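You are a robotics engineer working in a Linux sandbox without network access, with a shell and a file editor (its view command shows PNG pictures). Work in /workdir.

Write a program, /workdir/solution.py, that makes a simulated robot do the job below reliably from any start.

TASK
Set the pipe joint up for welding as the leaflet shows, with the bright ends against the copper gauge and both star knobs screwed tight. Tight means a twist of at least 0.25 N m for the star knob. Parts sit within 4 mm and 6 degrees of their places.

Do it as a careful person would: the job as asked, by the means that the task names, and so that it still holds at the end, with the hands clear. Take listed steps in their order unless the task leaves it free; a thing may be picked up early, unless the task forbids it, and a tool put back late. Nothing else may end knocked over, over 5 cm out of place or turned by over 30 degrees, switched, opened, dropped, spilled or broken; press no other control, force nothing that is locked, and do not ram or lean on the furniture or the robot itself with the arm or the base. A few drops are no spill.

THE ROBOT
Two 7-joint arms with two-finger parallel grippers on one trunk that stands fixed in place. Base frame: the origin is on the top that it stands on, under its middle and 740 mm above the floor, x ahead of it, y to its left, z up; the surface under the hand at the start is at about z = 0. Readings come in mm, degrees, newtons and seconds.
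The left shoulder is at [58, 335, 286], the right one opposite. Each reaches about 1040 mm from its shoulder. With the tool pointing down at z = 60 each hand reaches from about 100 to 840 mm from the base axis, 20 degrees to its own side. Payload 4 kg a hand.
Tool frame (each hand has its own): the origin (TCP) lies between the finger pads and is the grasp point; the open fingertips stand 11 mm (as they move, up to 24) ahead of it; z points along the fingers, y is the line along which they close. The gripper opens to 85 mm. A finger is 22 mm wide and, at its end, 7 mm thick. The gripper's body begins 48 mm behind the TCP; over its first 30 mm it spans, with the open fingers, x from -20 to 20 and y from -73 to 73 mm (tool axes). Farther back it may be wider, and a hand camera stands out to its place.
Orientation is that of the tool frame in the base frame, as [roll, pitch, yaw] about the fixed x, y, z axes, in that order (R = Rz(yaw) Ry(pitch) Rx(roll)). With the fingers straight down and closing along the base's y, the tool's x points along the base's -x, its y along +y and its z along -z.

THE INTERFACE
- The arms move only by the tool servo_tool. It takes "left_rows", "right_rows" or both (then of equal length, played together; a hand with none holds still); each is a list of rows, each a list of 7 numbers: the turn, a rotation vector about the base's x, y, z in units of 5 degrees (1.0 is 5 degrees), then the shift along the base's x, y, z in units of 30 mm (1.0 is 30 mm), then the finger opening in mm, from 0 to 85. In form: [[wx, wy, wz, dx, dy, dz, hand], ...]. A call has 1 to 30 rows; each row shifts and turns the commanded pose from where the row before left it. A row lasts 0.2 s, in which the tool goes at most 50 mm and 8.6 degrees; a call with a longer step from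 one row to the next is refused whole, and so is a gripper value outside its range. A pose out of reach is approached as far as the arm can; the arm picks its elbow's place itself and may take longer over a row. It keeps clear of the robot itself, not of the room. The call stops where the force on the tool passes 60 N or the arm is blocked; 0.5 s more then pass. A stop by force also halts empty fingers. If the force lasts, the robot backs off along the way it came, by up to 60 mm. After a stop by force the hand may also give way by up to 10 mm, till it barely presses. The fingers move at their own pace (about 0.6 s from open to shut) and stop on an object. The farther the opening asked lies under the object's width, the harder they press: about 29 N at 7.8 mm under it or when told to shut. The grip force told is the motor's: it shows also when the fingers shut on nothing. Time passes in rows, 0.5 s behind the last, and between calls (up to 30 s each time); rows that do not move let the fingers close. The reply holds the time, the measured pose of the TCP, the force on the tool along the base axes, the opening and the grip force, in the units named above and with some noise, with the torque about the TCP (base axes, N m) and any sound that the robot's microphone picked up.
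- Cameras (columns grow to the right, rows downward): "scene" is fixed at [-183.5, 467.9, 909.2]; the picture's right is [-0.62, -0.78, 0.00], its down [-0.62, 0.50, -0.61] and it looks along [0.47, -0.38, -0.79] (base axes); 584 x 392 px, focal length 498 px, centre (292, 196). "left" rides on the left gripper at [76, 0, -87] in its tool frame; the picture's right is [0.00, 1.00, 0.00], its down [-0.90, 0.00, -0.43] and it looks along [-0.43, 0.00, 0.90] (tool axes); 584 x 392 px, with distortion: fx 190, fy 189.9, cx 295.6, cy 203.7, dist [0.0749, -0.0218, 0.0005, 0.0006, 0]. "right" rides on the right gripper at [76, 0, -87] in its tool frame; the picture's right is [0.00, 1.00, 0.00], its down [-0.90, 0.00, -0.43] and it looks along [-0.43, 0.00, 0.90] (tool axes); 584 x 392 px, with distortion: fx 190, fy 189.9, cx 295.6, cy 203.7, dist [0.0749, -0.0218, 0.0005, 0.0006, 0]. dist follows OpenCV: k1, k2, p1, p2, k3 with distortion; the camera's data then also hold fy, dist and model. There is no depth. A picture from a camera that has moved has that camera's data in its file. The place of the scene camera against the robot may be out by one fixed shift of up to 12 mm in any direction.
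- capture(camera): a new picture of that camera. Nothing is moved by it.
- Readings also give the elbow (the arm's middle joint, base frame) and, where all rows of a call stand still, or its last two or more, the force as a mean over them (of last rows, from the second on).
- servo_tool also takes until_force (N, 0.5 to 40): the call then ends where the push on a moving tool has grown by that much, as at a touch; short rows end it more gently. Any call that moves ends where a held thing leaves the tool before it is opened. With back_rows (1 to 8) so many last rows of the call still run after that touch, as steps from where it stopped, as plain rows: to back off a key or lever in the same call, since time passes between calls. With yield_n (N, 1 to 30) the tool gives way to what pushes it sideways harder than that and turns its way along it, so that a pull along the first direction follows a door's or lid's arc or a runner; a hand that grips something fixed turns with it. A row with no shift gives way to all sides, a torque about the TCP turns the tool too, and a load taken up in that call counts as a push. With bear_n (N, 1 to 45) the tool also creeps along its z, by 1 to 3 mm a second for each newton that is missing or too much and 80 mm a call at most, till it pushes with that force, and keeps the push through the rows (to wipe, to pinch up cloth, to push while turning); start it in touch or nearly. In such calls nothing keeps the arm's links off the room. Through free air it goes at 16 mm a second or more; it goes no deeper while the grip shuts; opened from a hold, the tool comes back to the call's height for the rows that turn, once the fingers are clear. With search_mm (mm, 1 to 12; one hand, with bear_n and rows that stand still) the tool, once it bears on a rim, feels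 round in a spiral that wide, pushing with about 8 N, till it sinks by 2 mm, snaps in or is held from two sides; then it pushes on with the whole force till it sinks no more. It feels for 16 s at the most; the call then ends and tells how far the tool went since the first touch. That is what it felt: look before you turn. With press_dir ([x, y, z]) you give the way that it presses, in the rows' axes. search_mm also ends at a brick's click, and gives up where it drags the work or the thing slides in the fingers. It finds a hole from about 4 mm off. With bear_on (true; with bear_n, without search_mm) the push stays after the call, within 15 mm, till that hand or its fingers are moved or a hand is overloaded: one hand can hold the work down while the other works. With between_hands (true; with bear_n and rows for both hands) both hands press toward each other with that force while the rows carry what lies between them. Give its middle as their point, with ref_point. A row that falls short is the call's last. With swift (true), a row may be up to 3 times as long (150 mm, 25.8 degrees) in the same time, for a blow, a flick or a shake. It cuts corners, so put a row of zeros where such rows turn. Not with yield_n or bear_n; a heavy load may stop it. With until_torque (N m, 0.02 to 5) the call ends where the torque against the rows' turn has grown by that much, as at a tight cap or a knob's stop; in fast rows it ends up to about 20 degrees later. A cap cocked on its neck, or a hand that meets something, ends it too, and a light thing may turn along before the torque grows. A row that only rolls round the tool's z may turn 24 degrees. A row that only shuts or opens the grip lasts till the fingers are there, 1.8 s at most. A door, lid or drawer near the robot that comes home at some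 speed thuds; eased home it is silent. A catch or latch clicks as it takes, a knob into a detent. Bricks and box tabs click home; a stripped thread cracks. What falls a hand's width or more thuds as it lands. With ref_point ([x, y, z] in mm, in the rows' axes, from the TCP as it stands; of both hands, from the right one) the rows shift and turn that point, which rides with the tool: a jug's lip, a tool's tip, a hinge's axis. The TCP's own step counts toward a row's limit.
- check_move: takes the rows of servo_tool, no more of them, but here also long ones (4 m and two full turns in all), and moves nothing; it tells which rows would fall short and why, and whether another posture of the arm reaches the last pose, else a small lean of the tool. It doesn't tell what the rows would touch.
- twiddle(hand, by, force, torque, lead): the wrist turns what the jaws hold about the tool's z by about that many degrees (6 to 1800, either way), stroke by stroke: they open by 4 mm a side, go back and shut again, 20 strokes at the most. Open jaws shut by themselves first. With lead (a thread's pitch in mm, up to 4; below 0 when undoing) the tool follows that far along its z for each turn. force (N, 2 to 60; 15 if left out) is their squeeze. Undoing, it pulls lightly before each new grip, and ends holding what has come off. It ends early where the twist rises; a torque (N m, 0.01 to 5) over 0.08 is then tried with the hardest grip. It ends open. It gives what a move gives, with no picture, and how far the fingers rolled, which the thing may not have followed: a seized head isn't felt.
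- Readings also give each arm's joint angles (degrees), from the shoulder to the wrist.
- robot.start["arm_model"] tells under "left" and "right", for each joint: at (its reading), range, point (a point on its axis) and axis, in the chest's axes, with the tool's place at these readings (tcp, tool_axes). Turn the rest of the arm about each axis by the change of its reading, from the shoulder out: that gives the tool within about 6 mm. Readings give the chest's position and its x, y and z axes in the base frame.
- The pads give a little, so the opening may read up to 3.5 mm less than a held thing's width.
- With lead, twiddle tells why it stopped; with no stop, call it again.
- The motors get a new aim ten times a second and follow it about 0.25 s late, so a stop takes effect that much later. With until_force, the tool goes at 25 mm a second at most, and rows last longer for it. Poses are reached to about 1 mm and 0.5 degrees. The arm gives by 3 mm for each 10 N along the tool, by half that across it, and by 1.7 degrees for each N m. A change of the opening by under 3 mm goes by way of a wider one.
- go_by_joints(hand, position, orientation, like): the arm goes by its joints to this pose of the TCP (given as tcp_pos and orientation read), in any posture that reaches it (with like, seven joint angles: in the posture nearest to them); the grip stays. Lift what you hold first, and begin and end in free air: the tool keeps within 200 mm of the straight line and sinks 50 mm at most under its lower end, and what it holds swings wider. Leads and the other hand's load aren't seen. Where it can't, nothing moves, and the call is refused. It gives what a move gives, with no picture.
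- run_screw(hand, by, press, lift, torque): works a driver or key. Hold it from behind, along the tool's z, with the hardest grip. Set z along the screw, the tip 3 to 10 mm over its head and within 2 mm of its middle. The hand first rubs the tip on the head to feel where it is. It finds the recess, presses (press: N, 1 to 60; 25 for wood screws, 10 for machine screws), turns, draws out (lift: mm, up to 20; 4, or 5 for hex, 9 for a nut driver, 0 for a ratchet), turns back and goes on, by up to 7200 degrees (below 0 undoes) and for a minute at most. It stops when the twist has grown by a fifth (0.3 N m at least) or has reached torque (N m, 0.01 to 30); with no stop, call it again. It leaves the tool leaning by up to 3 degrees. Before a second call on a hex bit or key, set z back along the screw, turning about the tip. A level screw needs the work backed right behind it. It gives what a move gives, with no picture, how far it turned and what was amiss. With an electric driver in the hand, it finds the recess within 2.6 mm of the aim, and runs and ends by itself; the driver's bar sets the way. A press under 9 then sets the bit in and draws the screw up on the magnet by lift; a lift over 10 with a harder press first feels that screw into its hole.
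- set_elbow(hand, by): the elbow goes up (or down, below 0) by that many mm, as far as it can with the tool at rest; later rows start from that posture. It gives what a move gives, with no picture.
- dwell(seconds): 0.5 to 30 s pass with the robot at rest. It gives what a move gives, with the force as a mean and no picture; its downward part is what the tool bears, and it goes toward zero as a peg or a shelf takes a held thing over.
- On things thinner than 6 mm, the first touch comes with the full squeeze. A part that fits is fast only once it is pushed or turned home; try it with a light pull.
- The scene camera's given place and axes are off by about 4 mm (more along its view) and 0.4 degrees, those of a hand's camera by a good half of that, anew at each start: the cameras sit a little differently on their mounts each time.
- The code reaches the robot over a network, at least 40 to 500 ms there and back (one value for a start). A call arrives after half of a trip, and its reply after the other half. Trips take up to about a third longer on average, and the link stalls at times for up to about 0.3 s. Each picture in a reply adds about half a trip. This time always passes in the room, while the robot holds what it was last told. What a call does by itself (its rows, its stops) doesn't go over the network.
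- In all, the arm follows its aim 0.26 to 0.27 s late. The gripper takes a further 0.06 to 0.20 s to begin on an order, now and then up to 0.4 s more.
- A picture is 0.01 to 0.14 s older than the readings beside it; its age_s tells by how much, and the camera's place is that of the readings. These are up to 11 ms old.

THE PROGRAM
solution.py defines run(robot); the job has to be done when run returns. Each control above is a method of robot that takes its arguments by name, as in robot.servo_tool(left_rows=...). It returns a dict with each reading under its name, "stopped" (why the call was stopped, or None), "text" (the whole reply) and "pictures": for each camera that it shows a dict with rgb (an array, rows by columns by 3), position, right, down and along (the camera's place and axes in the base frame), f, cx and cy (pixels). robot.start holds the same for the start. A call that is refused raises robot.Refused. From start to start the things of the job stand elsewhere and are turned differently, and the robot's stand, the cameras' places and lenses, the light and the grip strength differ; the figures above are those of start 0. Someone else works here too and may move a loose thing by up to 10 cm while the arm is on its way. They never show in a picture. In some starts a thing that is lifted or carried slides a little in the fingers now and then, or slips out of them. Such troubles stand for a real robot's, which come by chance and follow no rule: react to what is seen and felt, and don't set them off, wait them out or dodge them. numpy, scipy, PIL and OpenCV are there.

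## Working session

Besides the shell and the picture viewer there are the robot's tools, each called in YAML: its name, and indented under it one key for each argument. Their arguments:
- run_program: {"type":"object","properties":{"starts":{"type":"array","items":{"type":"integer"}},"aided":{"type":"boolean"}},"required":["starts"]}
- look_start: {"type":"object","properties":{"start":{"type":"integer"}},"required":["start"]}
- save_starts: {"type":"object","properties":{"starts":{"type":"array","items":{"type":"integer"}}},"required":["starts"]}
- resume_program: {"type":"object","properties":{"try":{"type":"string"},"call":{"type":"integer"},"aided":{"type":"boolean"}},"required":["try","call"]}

Start 0 reads:
time_s: 0.0
left_tcp_pos: [479.9, 254.9, 317.9]
left_orientation: [180.0, 0.0, -180.0]
left_ft_force: [0.0, 1.2, 0.5]
left_wrist_torque: [-0.03, -0.02, 0.01]
left_opening: 85.2
left_gripper_force: 0.1
left_joint angles: [-21.4, 22.3, -46.3, 83.9, 16.2, 80.6, 154.6]
left_elbow: [201.3, 396.8, 677.2]
right_tcp_pos: [360.0, -109.1, 362.2]
right_orientation: [-180.0, 0.0, -179.9]
right_ft_force: [-0.1, 0.5, -1.0]
right_wrist_torque: [0.0, 0.02, -0.01]
right_opening: 85.6
right_gripper_force: 0.1
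right_joint angles: [18.5, 9.2, -21.2, 86.9, 3.3, 84.5, 140.3]
right_elbow: [122.3, -315.8, 701.9]
chest position: [0.0, 0.1, 285.7]
chest axes: [[1.0, 0.0004, 0.0], [-0.0004, 1.0, 0.0], [0.0, 0.0, 1.0]]
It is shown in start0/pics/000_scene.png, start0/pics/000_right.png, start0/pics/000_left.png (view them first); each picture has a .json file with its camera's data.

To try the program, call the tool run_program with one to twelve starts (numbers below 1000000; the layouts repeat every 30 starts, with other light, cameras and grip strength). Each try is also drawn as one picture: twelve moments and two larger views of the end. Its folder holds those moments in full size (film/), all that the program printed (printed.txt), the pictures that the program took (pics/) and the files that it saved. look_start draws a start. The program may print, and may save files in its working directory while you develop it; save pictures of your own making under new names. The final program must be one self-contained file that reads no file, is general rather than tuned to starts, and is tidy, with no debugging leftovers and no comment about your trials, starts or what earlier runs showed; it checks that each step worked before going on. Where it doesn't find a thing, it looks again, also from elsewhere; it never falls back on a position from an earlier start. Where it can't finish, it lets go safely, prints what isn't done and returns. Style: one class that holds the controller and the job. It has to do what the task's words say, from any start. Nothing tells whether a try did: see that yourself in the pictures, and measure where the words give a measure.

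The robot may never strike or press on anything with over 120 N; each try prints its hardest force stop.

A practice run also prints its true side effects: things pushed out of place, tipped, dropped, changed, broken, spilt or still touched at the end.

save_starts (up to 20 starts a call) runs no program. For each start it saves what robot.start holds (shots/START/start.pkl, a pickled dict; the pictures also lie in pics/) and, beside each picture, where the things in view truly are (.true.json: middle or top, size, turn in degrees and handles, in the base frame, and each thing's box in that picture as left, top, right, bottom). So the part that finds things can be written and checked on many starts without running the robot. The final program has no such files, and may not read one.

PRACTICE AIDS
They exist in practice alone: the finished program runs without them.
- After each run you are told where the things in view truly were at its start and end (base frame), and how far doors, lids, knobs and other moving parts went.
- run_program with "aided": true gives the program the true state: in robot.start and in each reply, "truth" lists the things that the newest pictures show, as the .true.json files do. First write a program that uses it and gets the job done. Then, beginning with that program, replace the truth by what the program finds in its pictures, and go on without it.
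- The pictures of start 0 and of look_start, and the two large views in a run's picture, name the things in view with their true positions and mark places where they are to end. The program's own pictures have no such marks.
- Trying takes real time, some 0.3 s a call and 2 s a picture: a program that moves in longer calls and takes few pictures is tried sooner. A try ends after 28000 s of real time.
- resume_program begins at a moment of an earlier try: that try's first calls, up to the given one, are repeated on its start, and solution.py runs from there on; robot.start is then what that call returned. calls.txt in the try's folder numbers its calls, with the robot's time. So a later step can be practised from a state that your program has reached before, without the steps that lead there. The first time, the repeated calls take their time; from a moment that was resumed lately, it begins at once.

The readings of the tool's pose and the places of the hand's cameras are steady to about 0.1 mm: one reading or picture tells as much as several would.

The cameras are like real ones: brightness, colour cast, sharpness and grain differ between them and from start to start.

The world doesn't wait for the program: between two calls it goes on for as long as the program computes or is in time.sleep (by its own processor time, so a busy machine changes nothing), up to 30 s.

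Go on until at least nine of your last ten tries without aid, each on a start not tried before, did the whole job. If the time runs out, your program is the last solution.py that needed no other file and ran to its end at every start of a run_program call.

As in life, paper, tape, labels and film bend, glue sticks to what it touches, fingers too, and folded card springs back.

```bash
cd /workdir; ls -laR . | head -50; cat start0/pics/*.json; nproc; python3 -c "import cv2, numpy, scipy; print(cv2.__version__, numpy.__version__, scipy.__version__)"
```

```text
.:
total 16
drwxr-xr-x  4 agent agent 4096 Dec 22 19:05 .
drwxr-xr-x 22 root  root  4096 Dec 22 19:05 ..
drwxr-xr-x  2 agent agent 4096 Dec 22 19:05 pics
drwxr-xr-x  3 agent agent 4096 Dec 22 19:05 start0

./pics:
total 8
drwxr-xr-x 2 agent agent 4096 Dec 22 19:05 .
drwxr-xr-x 4 agent agent 4096 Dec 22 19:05 ..

./start0:
total 12
drwxr-xr-x 3 agent agent 4096 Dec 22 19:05 .
drwxr-xr-x 4 agent agent 4096 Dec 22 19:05 ..
drwxr-xr-x 2 agent agent 4096 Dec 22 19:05 pics

./start0/pics:
total 948
drwxr-xr-x 2 agent agent   4096 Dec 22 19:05 .
drwxr-xr-x 3 agent agent   4096 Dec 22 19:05 ..
-rw-r--r-- 1 agent agent    272 Jan  1  1970 000_left.json
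-rw-r--r-- 1 agent agent 309999 Jan  1  1970 000_left.png
-rw-r--r-- 1 agent agent    269 Jan  1  1970 000_right.json
-rw-r--r-- 1 agent agent 300038 Jan  1  1970 000_right.png
-rw-r--r-- 1 agent agent    193 Jan  1  1970 000_scene.json
-rw-r--r-- 1 agent agent 335506 Jan  1  1970 000_scene.png
{"position": [403.1, 254.3, 404.8], "right": [-0.0003, 1.0, -0.0005], "down": [0.9024, 0.0005, 0.4309], "along": [0.4309, -0.0004, -0.9024], "f": 190.0, "cx": 295.6, "cy": 203.7, "fy": 189.9, "dist": [0.0749, -0.0218, 0.0005, 0.0006, 0], "model": "radial", "age_s": 0.029}{"position": [283.5, -109.5, 448.8], "right": [-0.0008, 1.0, -0.0003], "down": [0.9024, 0.0008, 0.4309], "along": [0.4309, 0.0, -0.9024], "f": 190.0, "cx": 295.6, "cy": 203.7, "fy": 189.9, "dist": [0.0749, -0.0218, 0.0005, 0.0006, 0], "model": "radial", "age_s": 0.043}{"position": [-183.5, 467.9, 909.2], "right": [-0.625, -0.7806, 0.0], "down": [-0.6198, 0.4963, -0.6079], "along": [0.4746, -0.38, -0.794], "f": 498.5, "cx": 292.0, "cy": 196.0, "age_s": 0.046}2
4.12.0 2.3.5 1.16.1
```

View /workdir/start0/pics/000_scene.png

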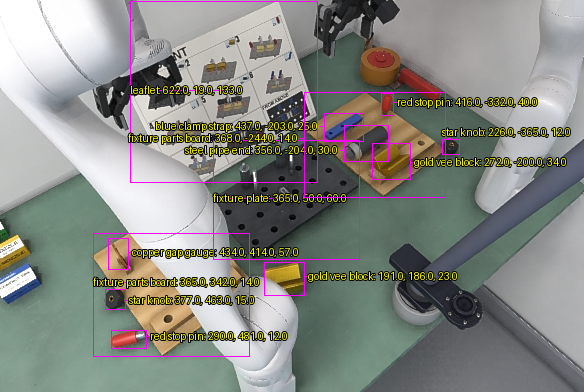

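View /workdir/start0/pics/000_right.png

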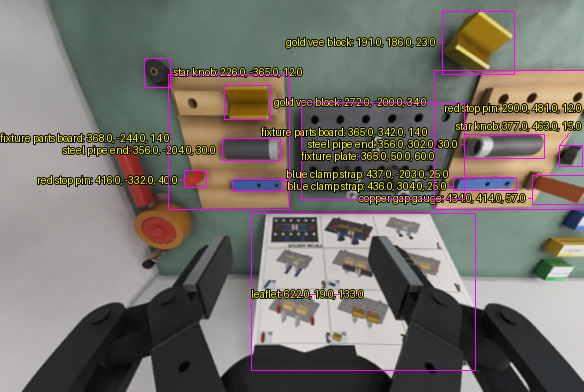

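View /workdir/start0/pics/000_left.png

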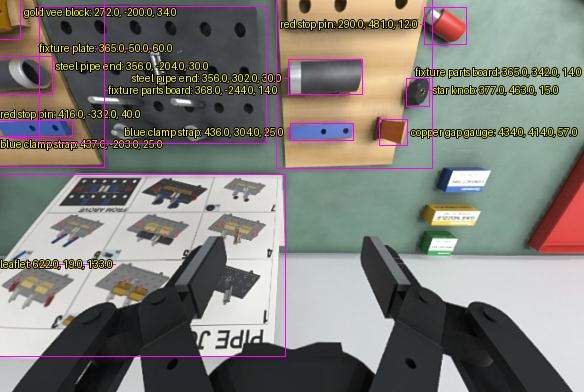

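save_starts:
  starts: [0,1,2,3,4,5,6,7,8,9,10,11,12,13,14]

```text
shots/0: start.pkl, pics/000_scene.true.json, pics/000_right.true.json, pics/000_left.true.json
shots/1: start.pkl, pics/000_scene.true.json, pics/000_right.true.json, pics/000_left.true.json
shots/2: start.pkl, pics/000_scene.true.json, pics/000_right.true.json, pics/000_left.true.json
shots/3: start.pkl, pics/000_scene.true.json, pics/000_right.true.json, pics/000_left.true.json
shots/4: start.pkl, pics/000_scene.true.json, pics/000_right.true.json, pics/000_left.true.json
shots/5: start.pkl, pics/000_scene.true.json, pics/000_right.true.json, pics/000_left.true.json
shots/6: start.pkl, pics/000_scene.true.json, pics/000_right.true.json, pics/000_left.true.json
shots/7: start.pkl, pics/000_scene.true.json, pics/000_right.true.json, pics/000_left.true.json
shots/8: start.pkl, pics/000_scene.true.json, pics/000_right.true.json, pics/000_left.true.json
shots/9: start.pkl, pics/000_scene.true.json, pics/000_right.true.json, pics/000_left.true.json
shots/10: start.pkl, pics/000_scene.true.json, pics/000_right.true.json, pics/000_left.true.json
shots/11: start.pkl, pics/000_scene.true.json, pics/000_right.true.json, pics/000_left.true.json
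shots/12: start.pkl, pics/000_scene.true.json, pics/000_right.true.json, pics/000_left.true.json
shots/13: start.pkl, pics/000_scene.true.json, pics/000_right.true.json, pics/000_left.true.json
shots/14: start.pkl, pics/000_scene.true.json, pics/000_right.true.json, pics/000_left.true.json
```

look_start:
  start: 1

```text
time_s: 0.0
left_tcp_pos: [427.2, 169.8, 315.0]
left_orientation: [180.0, 0.0, 180.0]
left_ft_force: [-0.3, 0.5, -0.4]
left_wrist_torque: [-0.03, 0.03, 0.01]
left_opening: 85.4
left_gripper_force: 0.0
left_joint angles: [-19.0, 23.2, -61.7, 88.7, 20.6, 80.4, 135.8]
left_elbow: [210.1, 392.5, 675.5]
right_tcp_pos: [417.1, -193.6, 348.5]
right_orientation: [179.9, 0.1, 180.0]
right_ft_force: [-0.3, 0.2, -0.9]
right_wrist_torque: [-0.04, -0.02, 0.0]
right_opening: 85.1
right_gripper_force: 0.1
right_joint angles: [-16.6, 14.8, -48.6, 87.0, 11.1, 83.1, 147.6]
right_elbow: [154.3, -367.4, 696.9]
chest position: [0.1, 0.1, 285.8]
chest axes: [[1.0, 0.0004, 0.0], [-0.0004, 1.0, 0.0], [0.0, 0.0, 1.0]]
pictures: runs/002_start1/pics/000_scene.png, runs/002_start1/pics/000_right.png, runs/002_start1/pics/000_left.png
```

```bash
cd /workdir; ls shots/0 shots/0/pics; cat shots/0/pics/000_scene.true.json; echo; cat shots/1/pics/000_scene.true.json; python3 -c "
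import pickle
d=pickle.load(open('shots/0/start.pkl','rb'))
for k,v in d.items():
    if k!='pictures': print(k,v)
for k,v in d['pictures'].items(): print(k,{a:b for a,b in v.items() if a!='rgb'})
"
```

```text
shots/0:
pics
start.pkl

shots/0/pics:
000_left.json
000_left.png
000_left.true.json
000_right.json
000_right.png
000_right.true.json
000_scene.json
000_scene.png
000_scene.true.json
{"time_s": 0.0, "things": [{"name": "gold vee block", "centre": [191.0, 186.0, 23.0], "size": [70.0, 50.0, 46.0], "yaw": 65.0, "tilt": 0, "foot_top_z": [0.0, 46.0], "box": [264, 262, 304, 295]}, {"name": "red stop pin", "centre": [290.0, 481.0, 12.0], "size": [24.0, 24.0, 62.0], "yaw": 156.0, "tilt": 90, "foot_top_z": [-5.0, 29.0], "box": [111, 330, 146, 348]}, {"name": "steel pipe end", "centre": [356.0, 302.0, 30.0], "size": [42.0, 42.0, 110.0], "yaw": 1.0, "tilt": 90, "foot_top_z": [8.0, 52.0]}, {"name": "blue clamp strap", "centre": [436.0, 304.0, 25.0], "size": [24.0, 112.0, 12.0], "yaw": 1.0, "tilt": 0, "foot_top_z": [19.0, 31.0]}, {"name": "gold vee block", "centre": [272.0, -200.0, 34.0], "size": [70.0, 50.0, 46.0], "yaw": -89.0, "tilt": 0, "foot_top_z": [11.0, 57.0], "box": [372, 143, 410, 179]}, {"name": "red stop pin", "centre": [416.0, -332.0, 40.0], "size": [24.0, 24.0, 62.0], "yaw": -95.0, "tilt": 0, "foot_top_z": [9.0, 71.0], "box": [381, 93, 393, 115]}, {"name": "steel pipe end", "centre": [356.0, -204.0, 30.0], "size": [42.0, 42.0, 110.0], "yaw": -179.0, "tilt": 90, "foot_top_z": [8.0, 52.0], "box": [344, 125, 388, 161]}, {"name": "blue clamp strap", "centre": [437.0, -203.0, 25.0], "size": [24.0, 112.0, 12.0], "yaw": 1.0, "tilt": 0, "foot_top_z": [19.0, 31.0], "box": [324, 113, 363, 141]}, {"name": "copper gap gauge", "centre": [434.0, 414.0, 57.0], "size": [3.0, 30.0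, 95.0], "yaw": -89.0, "tilt": 0, "foot_top_z": [9.0, 104.0], "box": [108, 238, 128, 269]}, {"name": "star knob", "centre": [377.0, 463.0, 15.0], "size": [38.0, 38.0, 22.0], "yaw": 154.0, "tilt": 35, "foot_top_z": [-9.0, 39.0], "box": [105, 289, 125, 309]}, {"name": "star knob", "centre": [226.0, -365.0, 12.0], "size": [38.0, 38.0, 22.0], "yaw": -98.0, "tilt": 10, "foot_top_z": [-3.0, 27.0], "box": [442, 139, 459, 154]}, {"name": "fixture parts board", "centre": [365.0, 342.0, 14.0], "size": [220.0, 280.0, 27.0], "yaw": -89.0, "tilt": 0, "foot_top_z": [0.0, 27.0], "box": [93, 233, 249, 356]}, {"name": "leaflet", "centre": [622.0, 19.0, 133.0], "size": [420.0, 193.0, 265.0], "yaw": -90.0, "tilt": 0, "foot_top_z": [0.0, 265.0], "box": [130, 1, 317, 182]}, {"name": "fixture plate", "centre": [365.0, 50.0, 60.0], "size": [300.0, 180.0, 119.0], "yaw": -90.0, "tilt": 0, "foot_top_z": [0.0, 120.0], "box": [213, 140, 359, 259]}, {"name": "fixture parts board", "centre": [368.0, -244.0, 14.0], "size": [220.0, 280.0, 27.0], "yaw": -89.0, "tilt": 0, "foot_top_z": [0.0, 27.0], "box": [304, 92, 445, 197]}]}
{"time_s": 0.0, "things": [{"name": "gold vee block", "centre": [407.0, 416.0, 23.0], "size": [70.0, 50.0, 46.0], "yaw": -83.0, "tilt": 0, "foot_top_z": [0.0, 46.0], "box": [97, 181, 139, 216]}, {"name": "red stop pin", "centre": [128.0, 169.0, 31.0], "size": [24.0, 24.0, 62.0], "yaw": 171.0, "tilt": 0, "foot_top_z": [0.0, 62.0], "box": [246, 305, 260, 322]}, {"name": "steel pipe end", "centre": [309.0, 210.0, 30.0], "size": [42.0, 42.0, 110.0], "yaw": 0.0, "tilt": 90, "foot_top_z": [8.0, 52.0], "box": [193, 215, 250, 243]}, {"name": "blue clamp strap", "centre": [390.0, 210.0, 25.0], "size": [24.0, 112.0, 12.0], "yaw": 0.0, "tilt": 0, "foot_top_z": [19.0, 31.0], "box": [191, 184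, 246, 203]}, {"name": "gold vee block", "centre": [136.0, -248.0, 23.0], "size": [70.0, 50.0, 46.0], "yaw": 162.0, "tilt": 0, "foot_top_z": [0.0, 46.0], "box": [449, 257, 480, 299]}, {"name": "red stop pin", "centre": [396.0, -426.0, 40.0], "size": [24.0, 24.0, 62.0], "yaw": -55.0, "tilt": 0, "foot_top_z": [9.0, 71.0], "box": [504, 137, 523, 157]}, {"name": "steel pipe end", "centre": [304.0, -296.0, 30.0], "size": [42.0, 42.0, 110.0], "yaw": 177.0, "tilt": 90, "foot_top_z": [8.0, 52.0], "box": [435, 184, 494, 208]}, {"name": "blue clamp strap", "centre": [385.0, -300.0, 25.0], "size": [24.0, 112.0, 12.0], "yaw": -3.0, "tilt": 0, "foot_top_z": [19.0, 31.0], "box": [428, 154, 482, 171]}, {"name": "copper gap gauge", "centre": [390.0, 320.0, 57.0], "size": [3.0, 30.0, 95.0], "yaw": -90.0, "tilt": 0, "foot_top_z": [9.0, 104.0], "box": [156, 178, 167, 208]}, {"name": "star knob", "centre": [290.0, 386.0, 11.0], "size": [38.0, 38.0, 22.0], "yaw": -128.0, "tilt": 0, "foot_top_z": [0.0, 22.0], "box": [126, 243, 148, 262]}, {"name": "star knob", "centre": [451.0, -357.0, 20.0], "size": [38.0, 38.0, 22.0], "yaw": 111.0, "tilt": 0, "foot_top_z": [9.0, 31.0], "box": [462, 124, 482, 142]}, {"name": "leaflet", "centre": [575.0, -50.0, 133.0], "size": [420.0, 193.0, 265.0], "yaw": -90.0, "tilt": 0, "foot_top_z": [0.0, 265.0], "box": [226, 0, 435, 157]}, {"name": "fixture parts board", "centre": [320.0, 250.0, 14.0], "size": [220.0, 280.0, 27.0], "yaw": -90.0, "tilt": 0, "foot_top_z": [0.0, 27.0], "box": [147, 163, 265, 305]}, {"name": "fixture plate", "centre": [315.0, -50.0, 60.0], "size": [300.0, 180.0, 119.0], "yaw": -90.0, "tilt": 0, "foot_top_z": [0.0, 120.0], "box": [269, 157, 429, 262]}, {"name": "fixture parts board", "centre": [313.0, -336.0, 14.0], "size": [220.0, 280.0, 27.0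], "yaw": -93.0, "tilt": 0, "foot_top_z": [0.0, 27.0], "box": [415, 133, 546, 262]}]}stopped None
text time_s: 0.0
left_tcp_pos: [479.9, 254.9, 317.9]
left_orientation: [180.0, 0.0, -180.0]
left_ft_force: [0.0, 1.2, 0.5]
left_wrist_torque: [-0.03, -0.02, 0.01]
left_opening: 85.2
left_gripper_force: 0.1
left_joint angles: [-21.4, 22.3, -46.3, 83.9, 16.2, 80.6, 154.6]
left_elbow: [201.3, 396.8, 677.2]
right_tcp_pos: [360.0, -109.1, 362.2]
right_orientation: [-180.0, 0.0, -179.9]
right_ft_force: [-0.1, 0.5, -1.0]
right_wrist_torque: [0.0, 0.02, -0.01]
right_opening: 85.6
right_gripper_force: 0.1
right_joint angles: [18.5, 9.2, -21.2, 86.9, 3.3, 84.5, 140.3]
right_elbow: [122.3, -315.8, 701.9]
chest position: [0.0, 0.1, 285.7]
chest axes: [[1.0, 0.0004, 0.0], [-0.0004, 1.0, 0.0], [0.0, 0.0, 1.0]]
time_s 0.0
left_tcp_pos [479.9, 254.9, 317.9]
left_orientation [180.0, 0.0, -180.0]
left_ft_force [0.0, 1.2, 0.5]
left_wrist_torque [-0.03, -0.02, 0.01]
left_opening 85.2
left_gripper_force 0.1
left_joint angles [-21.4, 22.3, -46.3, 83.9, 16.2, 80.6, 154.6]
left_elbow [201.3, 396.8, 677.2]
right_tcp_pos [360.0, -109.1, 362.2]
right_orientation [-180.0, 0.0, -179.9]
right_ft_force [-0.1, 0.5, -1.0]
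right_wrist_torque [0.0, 0.02, -0.01]
right_opening 85.6
right_gripper_force 0.1
right_joint angles [18.5, 9.2, -21.2, 86.9, 3.3, 84.5, 140.3]
right_elbow [122.3, -315.8, 701.9]
chest position [0.0, 0.1, 285.7]
chest axes [[1.0, 0.0004, 0.0], [-0.0004, 1.0, 0.0], [0.0, 0.0, 1.0]]
arm_model {'left': {'at': [-21.43, 22.33, -46.34, 83.93, 16.18, 80.61, 154.6], 'range': [[-175.0, 175.0], [-126.0, 126.0], [-175.0, 175.0], [2.0, 145.0], [-175.0, 175.0], [-117.0, 117.0], [-175.0, 175.0]], 'point': [[60.0, 330.0, -128.3], [58.0, 335.0, 0.0], [130.1, 370.1, 194.6], [202.2, 393.7, 391.0], [385.6, 299.9, 358.8], [480.0, 254.9, 341.5], [479.9, 254.8, 174.0]], 'axis': [[0.0, 0.0, -1.0], [-0.3654, 0.9309, 0.0], [0.3537, 0.1389, 0.925], [0.3706, 0.8872, -0.2749], [0.8914, -0.4229, -0.163], [0.4287, 0.9035, 0.0001], [0.0002, 0.0, -1.0]], 'slides': [False, False, False, False, False, False, False], 'tcp': [479.9, 254.8, 32.0], 'tool_axes': [[-1.0, -0.0004, -0.0002], [-0.0004, 1.0, 0.0], [0.0002, 0.0, -1.0]]}, 'right': {'at': [18.52, 9.22, -21.19, 86.88, 3.33, 84.5, 140.26], 'range': [[-175.0, 175.0], [-126.0, 126.0], [-175.0, 175.0], [2.0, 145.0], [-175.0, 175.0], [-117.0, 117.0], [-175.0, 175.0]], 'point': [[60.0, -330.0, -128.3], [61.7, -335.1, 0.0], [95.7, -330.4, 207.7], [123.6, -314.8, 415.7], [279.0, -177.2, 396.2], [360.0, -109.6, 386.1], [359.9, -109.4, 218.6]], 'axis': [[0.0, 0.0, 1.0], [-0.3176, 0.9482, 0.0], [-0.152, -0.0509, -0.9871], [-0.6345, 0.7708, 0.0579], [-0.765, -0.6369, 0.0956], [-0.6398, 0.7685, 0.0001], [-0.0002, -0.0003, 1.0]], 'slides': [False, False, False, False, False, False, False], 'tcp': [359.9, -109.3, 76.6], 'tool_axes': [[-1.0, -0.0007, -0.0002], [-0.0007, 1.0, 0.0003], [0.0002, 0.0003, -1.0]]}}
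scene {'position': array([-183.5,  467.9,  909.2]), 'right': array([-0.625 , -0.7806,  0.    ]), 'down': array([-0.6198,  0.4963, -0.6079]), 'along': array([ 0.4746, -0.38  , -0.794 ]), 'f': 498.5, 'cx': 292.0, 'cy': 196.0, 'age_s': 0.046}
right {'position': array([ 283.5, -109.5,  448.8]), 'right': array([-8.e-04,  1.e+00, -3.e-04]), 'down': array([9.024e-01, 8.000e-04, 4.309e-01]), 'along': array([ 0.4309,  0.    , -0.9024]), 'f': 190.0, 'cx': 295.6, 'cy': 203.7, 'fy': 189.9, 'dist': array([ 0.0749, -0.0218,  0.0005,  0.0006,  0.    ]), 'model': 'radial', 'age_s': 0.043}
left {'position': array([403.1, 254.3, 404.8]), 'right': array([-3.e-04,  1.e+00, -5.e-04]), 'down': array([9.024e-01, 5.000e-04, 4.309e-01]), 'along': array([ 4.309e-01, -4.000e-04, -9.024e-01]), 'f': 190.0, 'cx': 295.6, 'cy': 203.7, 'fy': 189.9, 'dist': array([ 0.0749, -0.0218,  0.0005,  0.0006,  0.    ]), 'model': 'radial', 'age_s': 0.029}
```

View /workdir/runs/002_start1/pics/000_scene.png

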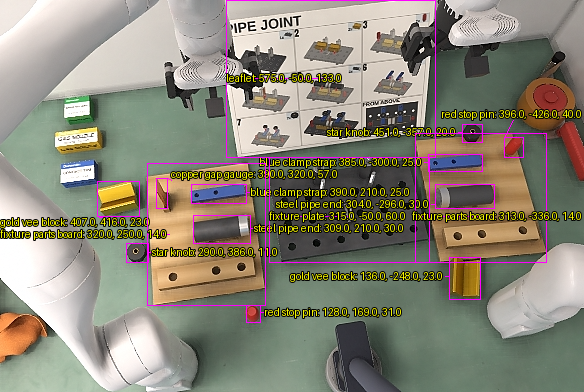

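save_starts:
  starts: [15,16,17,18,19,20,21,22,23,24,25,26,27,28,29]

```text
shots/15: start.pkl, pics/000_scene.true.json, pics/000_right.true.json, pics/000_left.true.json
shots/16: start.pkl, pics/000_scene.true.json, pics/000_right.true.json, pics/000_left.true.json
shots/17: start.pkl, pics/000_scene.true.json, pics/000_right.true.json, pics/000_left.true.json
shots/18: start.pkl, pics/000_scene.true.json, pics/000_right.true.json, pics/000_left.true.json
shots/19: start.pkl, pics/000_scene.true.json, pics/000_right.true.json, pics/000_left.true.json
shots/20: start.pkl, pics/000_scene.true.json, pics/000_right.true.json, pics/000_left.true.json
shots/21: start.pkl, pics/000_scene.true.json, pics/000_right.true.json, pics/000_left.true.json
shots/22: start.pkl, pics/000_scene.true.json, pics/000_right.true.json, pics/000_left.true.json
shots/23: start.pkl, pics/000_scene.true.json, pics/000_right.true.json, pics/000_left.true.json
shots/24: start.pkl, pics/000_scene.true.json, pics/000_right.true.json, pics/000_left.true.json
shots/25: start.pkl, pics/000_scene.true.json, pics/000_right.true.json, pics/000_left.true.json
shots/26: start.pkl, pics/000_scene.true.json, pics/000_right.true.json, pics/000_left.true.json
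shots/27: start.pkl, pics/000_scene.true.json, pics/000_right.true.json, pics/000_left.true.json
shots/28: start.pkl, pics/000_scene.true.json, pics/000_right.true.json, pics/000_left.true.json
shots/29: start.pkl, pics/000_scene.true.json, pics/000_right.true.json, pics/000_left.true.json
```

```bash
cd /workdir; mkdir -p v; python3 -c "
import pickle,cv2,numpy as np
ims=[]
for s in range(12):
    d=pickle.load(open(f'shots/{s}/start.pkl','rb'))
    ims.append(d['pictures']['scene']['rgb'][:,:,::-1])
cv2.imwrite('v/m.png',np.vstack([np.hstack(ims[i*3:i*3+3]) for i in range(4)]))
cv2.imwrite('v/a.png',cv2.resize(ims[1],None,fx=3,fy=3,interpolation=cv2.INTER_CUBIC))
"
```

```text
(no output)
```

View /workdir/v/m.png

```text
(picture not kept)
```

View /workdir/v/a.png

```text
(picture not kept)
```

```bash
cd /workdir; cat > tab.py <<'E'
import json,glob,pickle
import numpy as np
def truth(s):
    out=[]
    for c in ['scene','left','right']:
        for t in json.load(open(f'shots/{s}/pics/000_{c}.true.json'))['things']:
            if not any(o['name']==t['name'] and np.allclose(o['centre'],t['centre'],atol=2) for o in out): out.append(t)
    return out
if __name__=='__main__':
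    names=['fixture plate','leaflet','fixture parts board','gold vee block','red stop pin','star knob']
    for n in names:
        print(n)
        for s in range(30):
            print(' ',s,' | '.join(f"{int(t['centre'][0])},{int(t['centre'][1])},{int(t['centre'][2])} y{int(t['yaw'])} t{t['tilt']}" for t in sorted(truth(s),key=lambda t:-t['centre'][1]) if t['name']==n))
    print(set((t['name'],tuple(t['size'])) for s in range(30) for t in truth(s)))
    print(set(k for s in range(30) for t in truth(s) for k in t))
E
python3 tab.py
```

```text
fixture plate
  0 365,50,60 y-90 t0
  1 315,-50,60 y-90 t0
  2 365,50,60 y-90 t0
  3 365,-50,60 y-90 t0
  4 365,-50,60 y-90 t0
  5 365,-100,60 y-90 t0
  6 365,50,60 y-90 t0
  7 365,-50,60 y-90 t0
  8 365,-50,60 y-90 t0
  9 435,-272,60 y-45 t0
  10 365,-50,60 y-90 t0
  11 265,50,60 y-90 t0
  12 365,-50,60 y-90 t0
  13 365,-50,60 y-90 t0
  14 315,-100,60 y-90 t0
  15 365,50,60 y-90 t0
  16 365,-50,60 y-90 t0
  17 365,50,60 y-90 t0
  18 365,100,60 y-90 t0
  19 365,-50,60 y-90 t0
  20 365,50,60 y-90 t0
  21 315,50,60 y-90 t0
  22 365,0,60 y-90 t0
  23 315,50,60 y-90 t0
  24 315,100,60 y-90 t0
  25 315,0,60 y-90 t0
  26 315,50,60 y-90 t0
  27 365,-100,60 y-90 t0
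  28 365,50,60 y-90 t0
  29 365,100,60 y-90 t0
leaflet
  0 622,19,133 y-90 t0
  1 575,-50,133 y-90 t0
  2 624,91,133 y-90 t0
  3 625,-50,133 y-90 t0
  4 626,-23,133 y-89 t0
  5 629,-113,133 y-90 t0
  6 632,45,133 y-90 t0
  7 632,4,133 y-90 t0
  8 625,-50,133 y-90 t0
  9 633,-93,133 y-45 t0
  10 625,-50,133 y-90 t0
  11 525,50,133 y-90 t0
  12 625,-50,133 y-90 t0
  13 622,-91,133 y-90 t0
  14 575,-100,133 y-90 t0
  15 626,59,133 y-89 t0
  16 627,25,133 y-91 t0
  17 625,50,133 y-90 t0
  18 625,100,133 y-90 t0
  19 623,-123,133 y-91 t0
  20 625,50,133 y-90 t0
  21 575,50,133 y-90 t0
  22 625,0,133 y-90 t0
  23 575,50,133 y-90 t0
  24 575,100,133 y-90 t0
  25 573,48,133 y-92 t0
  26 577,53,133 y-90 t0
  27 625,-100,133 y-90 t0
  28 625,50,133 y-90 t0
  29 625,100,133 y-90 t0
fixture parts board
  0 365,342,14 y-89 t0 | 368,-244,14 y-89 t0
  1 320,250,14 y-90 t0 | 313,-336,14 y-93 t0
  2 370,350,14 y-90 t0 | 370,-250,14 y-90 t0
  3 370,250,14 y-90 t0 | 370,-350,14 y-90 t0
  4 370,250,14 y-90 t0 | 370,-350,14 y-90 t0
  5 370,200,14 y-90 t0 | 370,-400,14 y-90 t0
  6 364,345,14 y-85 t0 | 351,-251,14 y-92 t0
  7 370,250,14 y-90 t0 | 370,-350,14 y-90 t0
  8 364,234,14 y-94 t0 | 362,-350,14 y-90 t0
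  9 226,-57,14 y-45 t0 | 651,-479,14 y-46 t0
  10 370,250,14 y-90 t0 | 370,-350,14 y-90 t0
  11 270,350,14 y-90 t0 | 270,-250,14 y-90 t0
  12 366,248,14 y-90 t0 | 370,-350,14 y-90 t0
  13 370,250,14 y-90 t0 | 356,-342,14 y-91 t0
  14 321,198,14 y-90 t0 | 320,-400,14 y-90 t0
  15 370,350,14 y-90 t0 | 360,-242,14 y-92 t0
  16 370,250,14 y-90 t0 | 364,-351,14 y-87 t0
  17 361,347,14 y-95 t0 | 360,-243,14 y-88 t0
  18 371,394,14 y-90 t0 | 370,-200,14 y-90 t0
  19 370,250,14 y-90 t0
  20 370,350,14 y-90 t0 | 370,-250,14 y-90 t0
  21 320,350,14 y-90 t0 | 319,-258,14 y-91 t0
  22 370,300,14 y-90 t0 | 370,-300,14 y-90 t0
  23 320,350,14 y-90 t0
  24 320,400,14 y-90 t0 | 320,-200,14 y-90 t0
  25 313,302,14 y-90 t0 | 320,-300,14 y-90 t0
  26 320,336,14 y-90 t0 | 320,-250,14 y-90 t0
  27 370,200,14 y-90 t0 | 350,-394,14 y-91 t0
  28 370,350,14 y-90 t0
  29 370,400,14 y-90 t0 | 370,-200,14 y-90 t0
gold vee block
  0 191,186,23 y65 t0 | 272,-200,34 y-89 t0
  1 407,416,23 y-83 t0 | 136,-248,23 y162 t0
  2 183,399,23 y-161 t0 | 275,-205,34 y-90 t0
  3 199,7,23 y47 t0 | 184,-312,23 y-57 t0
  4 396,412,23 y-134 t0 | 535,-338,23 y88 t0
  5 538,229,23 y-124 t0 | 180,-316,23 y66 t0
  6 415,502,23 y54 t0 | 167,-234,23 y154 t0
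  7 179,292,23 y-98 t0 | 178,-349,23 y-51 t0
  8 394,402,23 y165 t0 | 192,-154,23 y-47 t0
  9 115,-215,23 y175 t0 | 356,-441,23 y60 t0
  10 183,264,23 y-84 t0 | 351,-424,32 y-91 t0
  11 80,86,23 y166 t0 | 447,-236,22 y-44 t40
  12 178,6,23 y180 t0 | 529,-359,28 y27 t11
  13 275,205,34 y-90 t0 | 199,-140,23 y109 t0
  14 362,343,23 y-81 t0 | 153,-178,23 y91 t0
  15 197,247,23 y-173 t0 | 175,-286,23 y-25 t0
  16 425,401,23 y16 t0 | 180,-156,23 y7 t0
  17 191,110,23 y110 t0 | 179,-232,23 y156 t0
  18 276,349,34 y-90 t0 | 187,-59,23 y22 t0
  19 179,334,23 y168 t0 | 183,2,23 y81 t0
  20 189,198,23 y-150 t0 | 189,-207,23 y18 t0
  21 150,165,23 y161 t0 | 159,-73,23 y-96 t0
  22 187,257,23 y-123 t0 | 184,-281,23 y-5 t0
  23 310,501,23 y58 t0 | 157,-110,23 y160 t0
  24 157,276,23 y-172 t0 | 367,-272,32 y87 t0
  25 481,359,23 y82 t0 | 145,-189,23 y162 t0
  26 293,511,23 y67 t0 | 126,-131,23 y-48 t0
  27 202,-35,23 y164 t0 | 256,-347,34 y-91 t0
  28 537,461,28 y7 t9 | 219,51,23 y-170 t0
  29 468,538,23 y-25 t0 | 190,-25,23 y-13 t0
red stop pin
  0 290,481,12 y156 t90 | 416,-332,40 y-95 t0
  1 128,169,31 y171 t0 | 396,-426,40 y-55 t0
  2 371,515,31 y-67 t0 | 192,-231,31 y-154 t0
  3 195,174,12 y92 t90 | 530,-322,31 y-4 t0
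  4 196,293,31 y36 t0 | 317,-481,31 y14 t0
  5 261,354,31 y-100 t0 | 194,-451,31 y-151 t0
  6 278,443,41 y-149 t4 | 362,-306,40 y2 t0
  7 423,414,31 y-162 t0 | 202,-459,31 y-26 t0
  8 515,276,31 y-28 t0 | 227,-363,40 y144 t0
  9 179,11,40 y77 t0 | 447,-462,31 y-133 t0
  10 525,293,31 y-180 t0 | 226,-486,31 y-69 t0
  11 405,317,40 y97 t0 | 192,-406,12 y171 t90
  12 214,125,31 y84 t0 | 242,-492,31 y-54 t0
  13 210,278,14 y75 t96 | 181,-348,31 y-89 t0
  14 210,94,41 y-165 t4 | 194,-281,31 y106 t0
  15 339,398,40 y12 t0 | 312,-303,21 y-122 t90
  16 179,229,31 y31 t0 | 462,-427,40 y81 t0
  17 240,453,40 y-3 t0 | 213,-32,31 y40 t0
  18 207,193,31 y-14 t0 | 261,-341,31 y-77 t0
  19 204,228,31 y-71 t0 | 427,-404,40 y-90 t0
  20 472,477,31 y133 t0 | 370,-125,31 y179 t0
  21 158,435,31 y35 t0 | 437,-85,31 y70 t0
  22 518,326,31 y-102 t0 | 443,-379,40 y21 t0
  23 470,409,31 y-96 t0 | 399,-327,40 y103 t0
  24 454,463,40 y33 t0 | 140,-150,31 y14 t0
  25 129,252,31 y104 t0 | 157,-374,31 y-21 t0
  26 142,238,31 y-84 t0 | 453,-236,40 y-140 t0
  27 469,351,31 y37 t0 | 248,-130,31 y0 t0
  28 220,290,31 y93 t0 | 310,-340,40 y-53 t0
  29 216,331,31 y109 t0 | 529,-200,31 y-122 t0
star knob
  0 377,463,15 y154 t35 | 226,-365,12 y-98 t10
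  1 290,386,11 y-128 t0 | 451,-357,20 y111 t0
  2 302,477,12 y63 t7 | 273,-390,11 y175 t0
  3 331,322,20 y63 t0 | 505,-386,20 y50 t0
  4 208,406,11 y-179 t0
  5 485,352,11 y82 t0 | 208,-582,11 y-56 t0
  6 348,414,20 y-85 t0 | 471,-301,20 y-57 t0
  7 332,375,12 y67 t8 | 444,-431,20 y83 t0
  8 250,366,12 y29 t8 | 467,-426,20 y-62 t0
  9 142,58,11 y86 t0 | 484,-684,11 y-163 t0
  10 336,375,12 y10 t8 | 200,-300,11 y159 t0
  11 174,503,11 y63 t0 | 94,-229,11 y138 t0
  12 333,348,20 y-141 t0 | 200,-369,11 y-4 t0
  13 234,415,11 y-102 t0 | 416,-410,20 y-148 t0
  14 218,335,11 y139 t0 | 409,-495,20 y-16 t0
  15 333,525,11 y153 t0 | 244,-405,11 y-17 t0
  16 233,421,11 y55 t0 | 334,-419,20 y152 t0
  17 296,478,12 y73 t8 | 297,-439,11 y-12 t0
  18 341,563,11 y-126 t0 | 198,-246,11 y-2 t0
  19 312,374,12 y6 t8 | 466,-355,20 y99 t0
  20 381,473,12 y-19 t8 | 426,-333,20 y-123 t0
  21 320,401,20 y78 t0 | 178,-346,20 y66 t0
  22 345,364,20 y-173 t0 | 75,-246,11 y-9 t0
  23 310,405,20 y-139 t0 | 143,-228,11 y-51 t0
  24 288,499,20 y-169 t0 | 222,-348,11 y-33 t0
  25 330,368,20 y-66 t0 | 275,-385,20 y-39 t0
  26 298,405,20 y93 t0 | 281,-350,20 y-68 t0
  27 405,362,11 y-159 t0 | 372,-498,20 y88 t0
  28 327,518,11 y-136 t0 | 172,-203,11 y-15 t0
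  29 375,524,12 y22 t8 | 372,-290,20 y-76 t0
{('leaflet', (420.0, 193.0, 265.0)), ('red tape gun', (307.0, 125.0, 58.0)), ('blue clamp strap', (24.0, 112.0, 12.0)), ('copper gap gauge', (3.0, 30.0, 95.0)), ('fixture parts board', (220.0, 280.0, 27.0)), ('gas nozzle box', (90.0, 35.0, 35.0)), ('red stop pin', (24.0, 24.0, 62.0)), ('steel pipe end', (42.0, 42.0, 110.0)), ('contact tip box', (70.0, 45.0, 28.0)), ('fixture plate', (300.0, 180.0, 119.0)), ('gold vee block', (70.0, 50.0, 46.0)), ('star knob', (38.0, 38.0, 22.0))}
{'size', 'name', 'centre', 'yaw', 'handles', 'foot_top_z', 'tilt', 'box'}
```

```bash
cd /workdir; cat > base.py <<'E'
import numpy as np, pickle, time
from scipy.spatial.transform import Rotation as Rot
def Rz(a): return Rot.from_euler('z',a,degrees=True).as_matrix()
def Ry(a): return Rot.from_euler('y',a,degrees=True).as_matrix()
def Rx(a): return Rot.from_euler('x',a,degrees=True).as_matrix()
DOWN=np.diag([-1.,1.,-1.])
class B:
    def __init__(s,robot):
        s.robot=robot; s.r=robot.start; s.open={h:min(85,s.r[h+'_opening']) for h in ('left','right')}; s.shots=[]
    def pose(s,h):
        return np.array(s.r[h+'_tcp_pos'],float), Rot.from_euler('xyz',s.r[h+'_orientation'],degrees=True).as_matrix()
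    def move(s,h,p,R=None,o=None,step=40,turn=8,**kw):
        p0,R0=s.pose(h)
        if R is None: R=R0
        if o is not None: s.open[h]=o
        d=np.array(p,float)-p0; w=Rot.from_matrix(R@R0.T).as_rotvec(degrees=True)
        n=int(max(1,np.ceil(np.linalg.norm(d)/step),np.ceil(np.linalg.norm(w)/turn)))
        row=[*(w/n/5),*(d/n/30),s.open[h]]
        while n>0:
            k=min(n,30); n-=k
            s.r=s.robot.servo_tool(**{h+'_rows':[[float(x) for x in row]]*k},**kw)
            if s.r['stopped']: break
        p1,R1=s.pose(h)
        print('move',h,np.round(p,1),'->',p1,'ang',np.round(np.linalg.norm(Rot.from_matrix(R@R1.T).as_rotvec(degrees=True)),2),'F',s.r[h+'_ft_force'],'open',s.r[h+'_opening'],s.r['stopped'],'t',s.r['time_s'],list(s.r['pictures']), np.round(s.r[h+'_joint angles']))
    def shot(s,c,tag=''):
        r=s.robot.capture(camera=c)
        r['tag']=tag; s.shots.append(dict(r)); return r['pictures'][c]
    def save(s): pickle.dump(s.shots,open('shots.pkl','wb'))
E
cat > e1.py <<'E'
def run(robot):
    b=B(robot)
    b.move('right',[330,-330,330],DOWN)
    # leaflet centre about (600,-50,130)
    R=Ry(-35)@DOWN
    b.move('left',[400,50,260],R)
    print(b.r['text'])
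    b.shot('left')
    print(b.shots[-1]['text'])
    for y in (80,-50,-180):
        for (x,z) in ((545,225),(490,140)):
            b.move('left',[x-30,y,z+20],R)
            b.shot('left')
    b.move('left',[400,-50,260],R)
    R=Ry(25.5)@DOWN
    b.move('left',[330,-50,220],R); b.shot('left')
    b.move('left',[330,-50,150],R); b.shot('left')
    b.move('left',[330,-50,150],DOWN); b.shot('left')
    b.move('left',[250,-50,100],Ry(-30)@DOWN); b.shot('left')
    b.move('left',[250,50,180],DOWN)
    b.move('left',[320,250,150],R); b.shot('left')
    b.move('left',[360,250,130],DOWN); b.shot('left')
    b.move('left',[380,400,80],DOWN); b.shot('left')
    b.move('left',[290,386,50],DOWN); b.shot('left')
    b.save()
E
cat base.py e1.py > solution.py
```

```text
(no output)
```

run_program:
  starts: [1]

```text
start 1: the program ran to its end; ended at 38 s after 33 calls; force stops 0; side effects: none; picture: runs/004_start1/film.png
truly, at the start (base frame, mm): gold vee block middle [407.0, 416.0, 23.0], turned -83.0 degrees; red stop pin middle [128.0, 169.0, 31.0], turned 171.0 degrees; steel pipe end middle [309.0, 210.0, 30.0], turned 0.0 degrees; blue clamp strap middle [390.0, 210.0, 25.0], turned 0.0 degrees; gold vee block middle [136.0, -248.0, 23.0], turned 162.0 degrees; red stop pin middle [396.0, -426.0, 40.0], turned -55.0 degrees; steel pipe end middle [304.0, -296.0, 30.0], turned 177.0 degrees; blue clamp strap middle [385.0, -300.0, 25.0], turned -3.0 degrees; copper gap gauge middle [390.0, 320.0, 57.0], turned -90.0 degrees; star knob middle [290.0, 386.0, 11.0], turned -128.0 degrees; star knob middle [451.0, -357.0, 20.0], turned 111.0 degrees; leaflet middle [575.0, -50.0, 133.0], turned -90.0 degrees; fixture parts board middle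 [320.0, 250.0, 14.0], turned -90.0 degrees; fixture plate middle [315.0, -50.0, 60.0], turned -90.0 degrees; fixture parts board middle [313.0, -336.0, 14.0], turned -93.0 degrees
truly, at the end (base frame, mm): gold vee block middle [406.0, 424.0, 23.0], turned -83.0 degrees; red stop pin middle [128.0, 169.0, 31.0], turned 171.0 degrees; steel pipe end middle [318.0, 235.0, 30.0], turned 4.0 degrees; blue clamp strap middle [397.0, 239.0, 25.0], turned 3.0 degrees; gold vee block middle [136.0, -248.0, 23.0], turned 162.0 degrees; red stop pin middle [396.0, -426.0, 40.0], turned -55.0 degrees; steel pipe end middle [304.0, -296.0, 30.0], turned 177.0 degrees; blue clamp strap middle [385.0, -300.0, 25.0], turned -3.0 degrees; copper gap gauge middle [391.0, 350.0, 57.0], turned -86.0 degrees; star knob middle [291.0, 403.0, 11.0], turned -131.0 degrees; star knob middle [451.0, -357.0, 20.0], turned 111.0 degrees; fixture parts board middle [326.0, 276.0, 14.0], turned -86.0 degrees; contact tip box middle [485.0, 500.0, 14.0], turned -90.0 degrees; gas nozzle box middle [565.0, 500.0, 18.0], turned -90.0 degrees; orange spatter blanket middle [194.0, 689.0, 23.0], its own corners [[176.0, 700.0, 1.0], [147.0, 556.0, 27.0], [190.0, 679.0, 67.0], [269.0, 845.0, 6.0]], 24% lying open; fixture parts board middle [313.0, -336.0, 14.0], turned -93.0 degrees
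ripper_force: 0.1
right_joint angles: [-75.2, 32.8, -113.7, 105.7, 29.7, 88.9, 137.1]
right_elbow: [106.0, -549.7, 643.1]
left joints allow a turn about the tool's z of: [100.0, -260.0]
chest position: [0.1, 0.1, 285.8]
chest axes: [[1.0, 0.0, 0.0], [0.0, 1.0, 0.0], [0.0, 0.0, 1.0]]
taken
move left [515  80 245] -> [515.   80.  245.1] ang 0.42 F [-0.6, 0.7, 0.2] open 85.4 None t 6.8 [] [ 16.  20. -33. 109.  58.  42.  94.]
move left [460  80 160] -> [460.2  80.1 161.1] ang 0.34 F [-0.2, -0.2, 0.0] open 85.4 None t 8.5 [] [ 30.  24. -23. 123.  79.  36.  63.]
move left [515 -50 245] -> [514.3 -50.8 244.5] ang 0.39 F [-1.2, 0.0, -0.8] open 85.4 None t 10.7 [] [ 35.  32. -30.  91.  57.  55.  89.]
move left [460 -50 160] -> [460.4 -48.  160.7] ang 0.45 F [-0.5, 0.1, 0.4] open 85.4 None t 12.5 [] [ 43.  35. -25. 104.  69.  48.  68.]
move left [ 515 -180  245] -> [ 514.5 -180.7  244.6] ang 0.41 F [-1.0, 0.3, -0.2] open 85.4 None t 14.5 [] [ 48.  46. -28.  65.  57.  69.  93.]
move left [ 460 -180  160] -> [ 460.5 -179.6  159.7] ang 0.46 F [-0.5, 0.3, 0.3] open 85.4 None t 16.3 [] [ 53.  47. -25.  79.  62.  60.  77.]
move left [400 -50 260] -> [399.9 -51.2 260.4] ang 0.14 F [-0.2, 0.4, -0.4] open 85.4 None t 19.1 [] [ 45.  24. -30. 100.  54.  60.  79.]
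move left [330 -50 220] -> [330.9 -48.7 220.3] ang 0.15 F [0.3, -0.4, -0.1] open 85.4 None t 22.2 [] [ 21.  46. -46.  72.   9.  86. 118.]
move left [330 -50 150] -> [329.5 -49.6 149.5] ang 0.41 F [0.1, -1.1, 0.8] open 85.4 None t 23.6 [] [ 21.  51. -44.  78.  12.  77. 119.]
move left [330 -50 150] -> [330.3 -50.2 150.2] ang 0.24 F [-0.6, 0.3, 0.0] open 85.4 None t 25.4 [] [ 31.  36. -37.  95.  25.  57. 103.]
move left [250 -50 100] -> [249.8 -50.6  99.7] ang 0.26 F [1.2, -0.2, -0.2] open 85.4 None t 27.4 [] [ 83.  33.  -2. 117.  53.  40.  51.]
move left [250  50 180] -> [250.   50.7 180.4] ang 0.54 F [0.3, -0.1, 0.1] open 85.4 None t 29.5 [] [ 18.  20. -47. 116.  19.  51. 104.]
move left [320 250 150] -> [320.3 248.8 150.3] ang 0.49 F [-0.1, -0.4, 0.2] open 85.4 None t 32.2 [] [-19.  36. -45. 109.  15.  70. 146.]
move left [360 250 130] -> [359.8 249.5 130.4] ang 0.14 F [0.1, -0.4, -0.6] open 85.4 None t 34.4 [] [-20.  23. -44. 125.  25.  41. 139.]
move left [380 400  80] -> [379.3 398.3  79.5] ang 0.82 F [0.3, -7.5, 4.4] open 85.4 None t 36.2 [] [-41.  31. -38. 126.  33.  33. 159.]
move left [290 386  50] -> [290.  387.7  50.8] ang 0.54 F [0.7, -0.4, 0.4] open 85.4 None t 37.8 [] [-33.  27. -25. 144.  46.  16. 145.]
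```

```bash
cd /workdir; ls runs/004_start1 runs/004_start1/pics | head -60; head -c 2500 runs/004_start1/printed.txt; cat > mont.py <<'E'
import sys,cv2,numpy as np
def mont(ims,cols,out,sc=1):
    ims=[cv2.resize(i,None,fx=sc,fy=sc,interpolation=cv2.INTER_CUBIC) if sc!=1 else i for i in ims]
    h=max(i.shape[0] for i in ims); w=max(i.shape[1] for i in ims)
    ims=[cv2.copyMakeBorder(i,0,h-i.shape[0],0,w-i.shape[1],cv2.BORDER_CONSTANT) for i in ims]
    while len(ims)%cols: ims.append(np.zeros_like(ims[0]))
    cv2.imwrite(out,np.vstack([np.hstack(ims[i:i+cols]) for i in range(0,len(ims),cols)]))
if __name__=='__main__':
    cols=int(sys.argv[1]); sc=float(sys.argv[2])
    mont([cv2.imread(f) for f in sys.argv[3:]],cols,'v/m.png',sc)
E
python3 -c "
import pickle,mont
S=pickle.load(open('runs/004_start1/shots.pkl','rb'))
mont.mont([s['pictures']['left']['rgb'][::-1,::-1,::-1] for s in S[1:7]],2,'v/m.png',1.5)
"
```

```text
runs/004_start1:
calls.txt
film
film.png
pics
printed.txt
shots.pkl
solution.py

runs/004_start1/pics:
000_left.json
000_left.png
000_right.json
000_right.png
000_scene.json
000_scene.png
004_left.json
004_left.png
006_left.json
006_left.png
008_left.json
008_left.png
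011_left.json
011_left.png
013_left.json
013_left.png
015_left.json
015_left.png
018_left.json
018_left.png
022_left.json
022_left.png
024_left.json
024_left.png
026_left.json
026_left.png
029_left.json
029_left.png
032_left.json
032_left.png
035_left.json
035_left.png
037_left.json
037_left.png
040_left.json
040_left.png
move right [ 330 -330  330] -> [ 329.4 -330.8  330.7] ang 0.14 F [0.2, 0.1, 0.2] open 85.1 None t 3.2 [] [ -75.   33. -114.  106.   30.   89.  137.]
move left [400  50 260] -> [400.   50.1 259.1] ang 0.41 F [0.2, -0.1, 0.0] open 85.4 None t 5.2 [] [ 27.  13. -38. 116.  54.  51.  81.]
time_s: 5.2
left_tcp_pos: [400.0, 50.1, 259.1]
left_orientation: [-179.7, 35.0, -179.5]
left_ft_force: [0.2, -0.1, 0.0]
left_wrist_torque: [-0.01, 0.02, -0.03]
left_opening: 85.4
left_gripper_force: 0.0
left_joint angles: [27.3, 13.3, -38.4, 115.9, 54.5, 50.8, 80.8]
left_elbow: [145.2, 291.9, 695.8]
right_tcp_pos: [329.4, -330.6, 330.7]
right_orientation: [-180.0, 0.0, 180.0]
right_ft_force: [0.3, 0.5, -0.7]
right_wrist_torque: [-0.01, 0.03, 0.03]
right_opening: 85.1
right_gripper_force: 0.1
right_joint angles: [-75.2, 32.8, -113.7, 105.7, 29.7, 88.9, 137.1]
right_elbow: [106.0, -549.7, 643.1]
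left joints allow a turn about the tool's z of: [100.0, -260.0]
chest position: [0.1, 0.1, 285.8]
chest axes: [[1.0, 0.0, 0.0], [0.0, 1.0, 0.0], [0.0, 0.0, 1.0]]
taken
move left [515  80 245] -> [515.   80.  245.1] ang 0.42 F [-0.6, 0.7, 0.2] open 85.4 None t 6.8 [] [ 16.  20. -33. 109.  58.  42.  94.]
move left [460  80 160] -> [460.2  80.1 161.1] ang 0.34 F [-0.2, -0.2, 0.0] open 85.4 None t 8.5 [] [ 30.  24. -23. 123.  79.  36.  63.]
move left [515 -50 245] -> [514.3 -50.8 244.5] ang 0.39 F [-1.2, 0.0, -0.8] open 85.4 None t 10.7 [] [ 35.  32. -30.  91.  57.  55.  89.]
move left [460 -50 160] -> [460.4 -48.  160.7] ang 0.45 F [-0.5, 0.1, 0.4] open 85.4 None t 12.5 [] [ 43.  35. -25. 104.  69.  48.  68.]
move left [ 515 -180  245] -> [ 514.5 -180.7  244.6] ang 0.41 F [-1.0, 0.3, -0.2] open 85.4 None t 14.5 [] [ 48.  46. -28.  65.  57.  69.  93.]
move left [ 460 -180  160] -> [ 460.5 -179.6  159.7] ang 0.46 F [-0.5, 0.3, 0.3] open 85.4 None t 16.3 [] [ 53.  47. -25.  79.  62.  60.  77.]
move left [400 -50 260] -> [399.9 -51.2 260.4] ang 0.14 F [-0.2, 0.4, -0.4] open 85.4 None t 19.1 [] [ 45.  24. -30. 100.  54.  60.  79.]
move left [330 -50 220] -> [330.9 -48.7 220.3] ang 0.15 F [0.3, -0.4, -0.1] open 85.4 None t 22.2 [] [ 21.  46. -46.  72.   9.  86. 118.]
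move left [330 -50 150] -> [329.5 -49.6 149.5] ang 0.41 F [0.1, -1.1, 0.8] open 85.4 None t 23.6 [] [ 21.  51. -44.  78.  12.  77. 119.]
move left [330 -50 150] -> [330.3 -50.2 150.2] ang 0.24 F [-0.6, 0.3, 0.0] open 85.4 None t 25.4 [] [ 31.  36. -37.  95.  25.  57. 103.]
move left [250 -50 100] -> [249.8 -50.6  99.7] ang 0.26 F [1.
```

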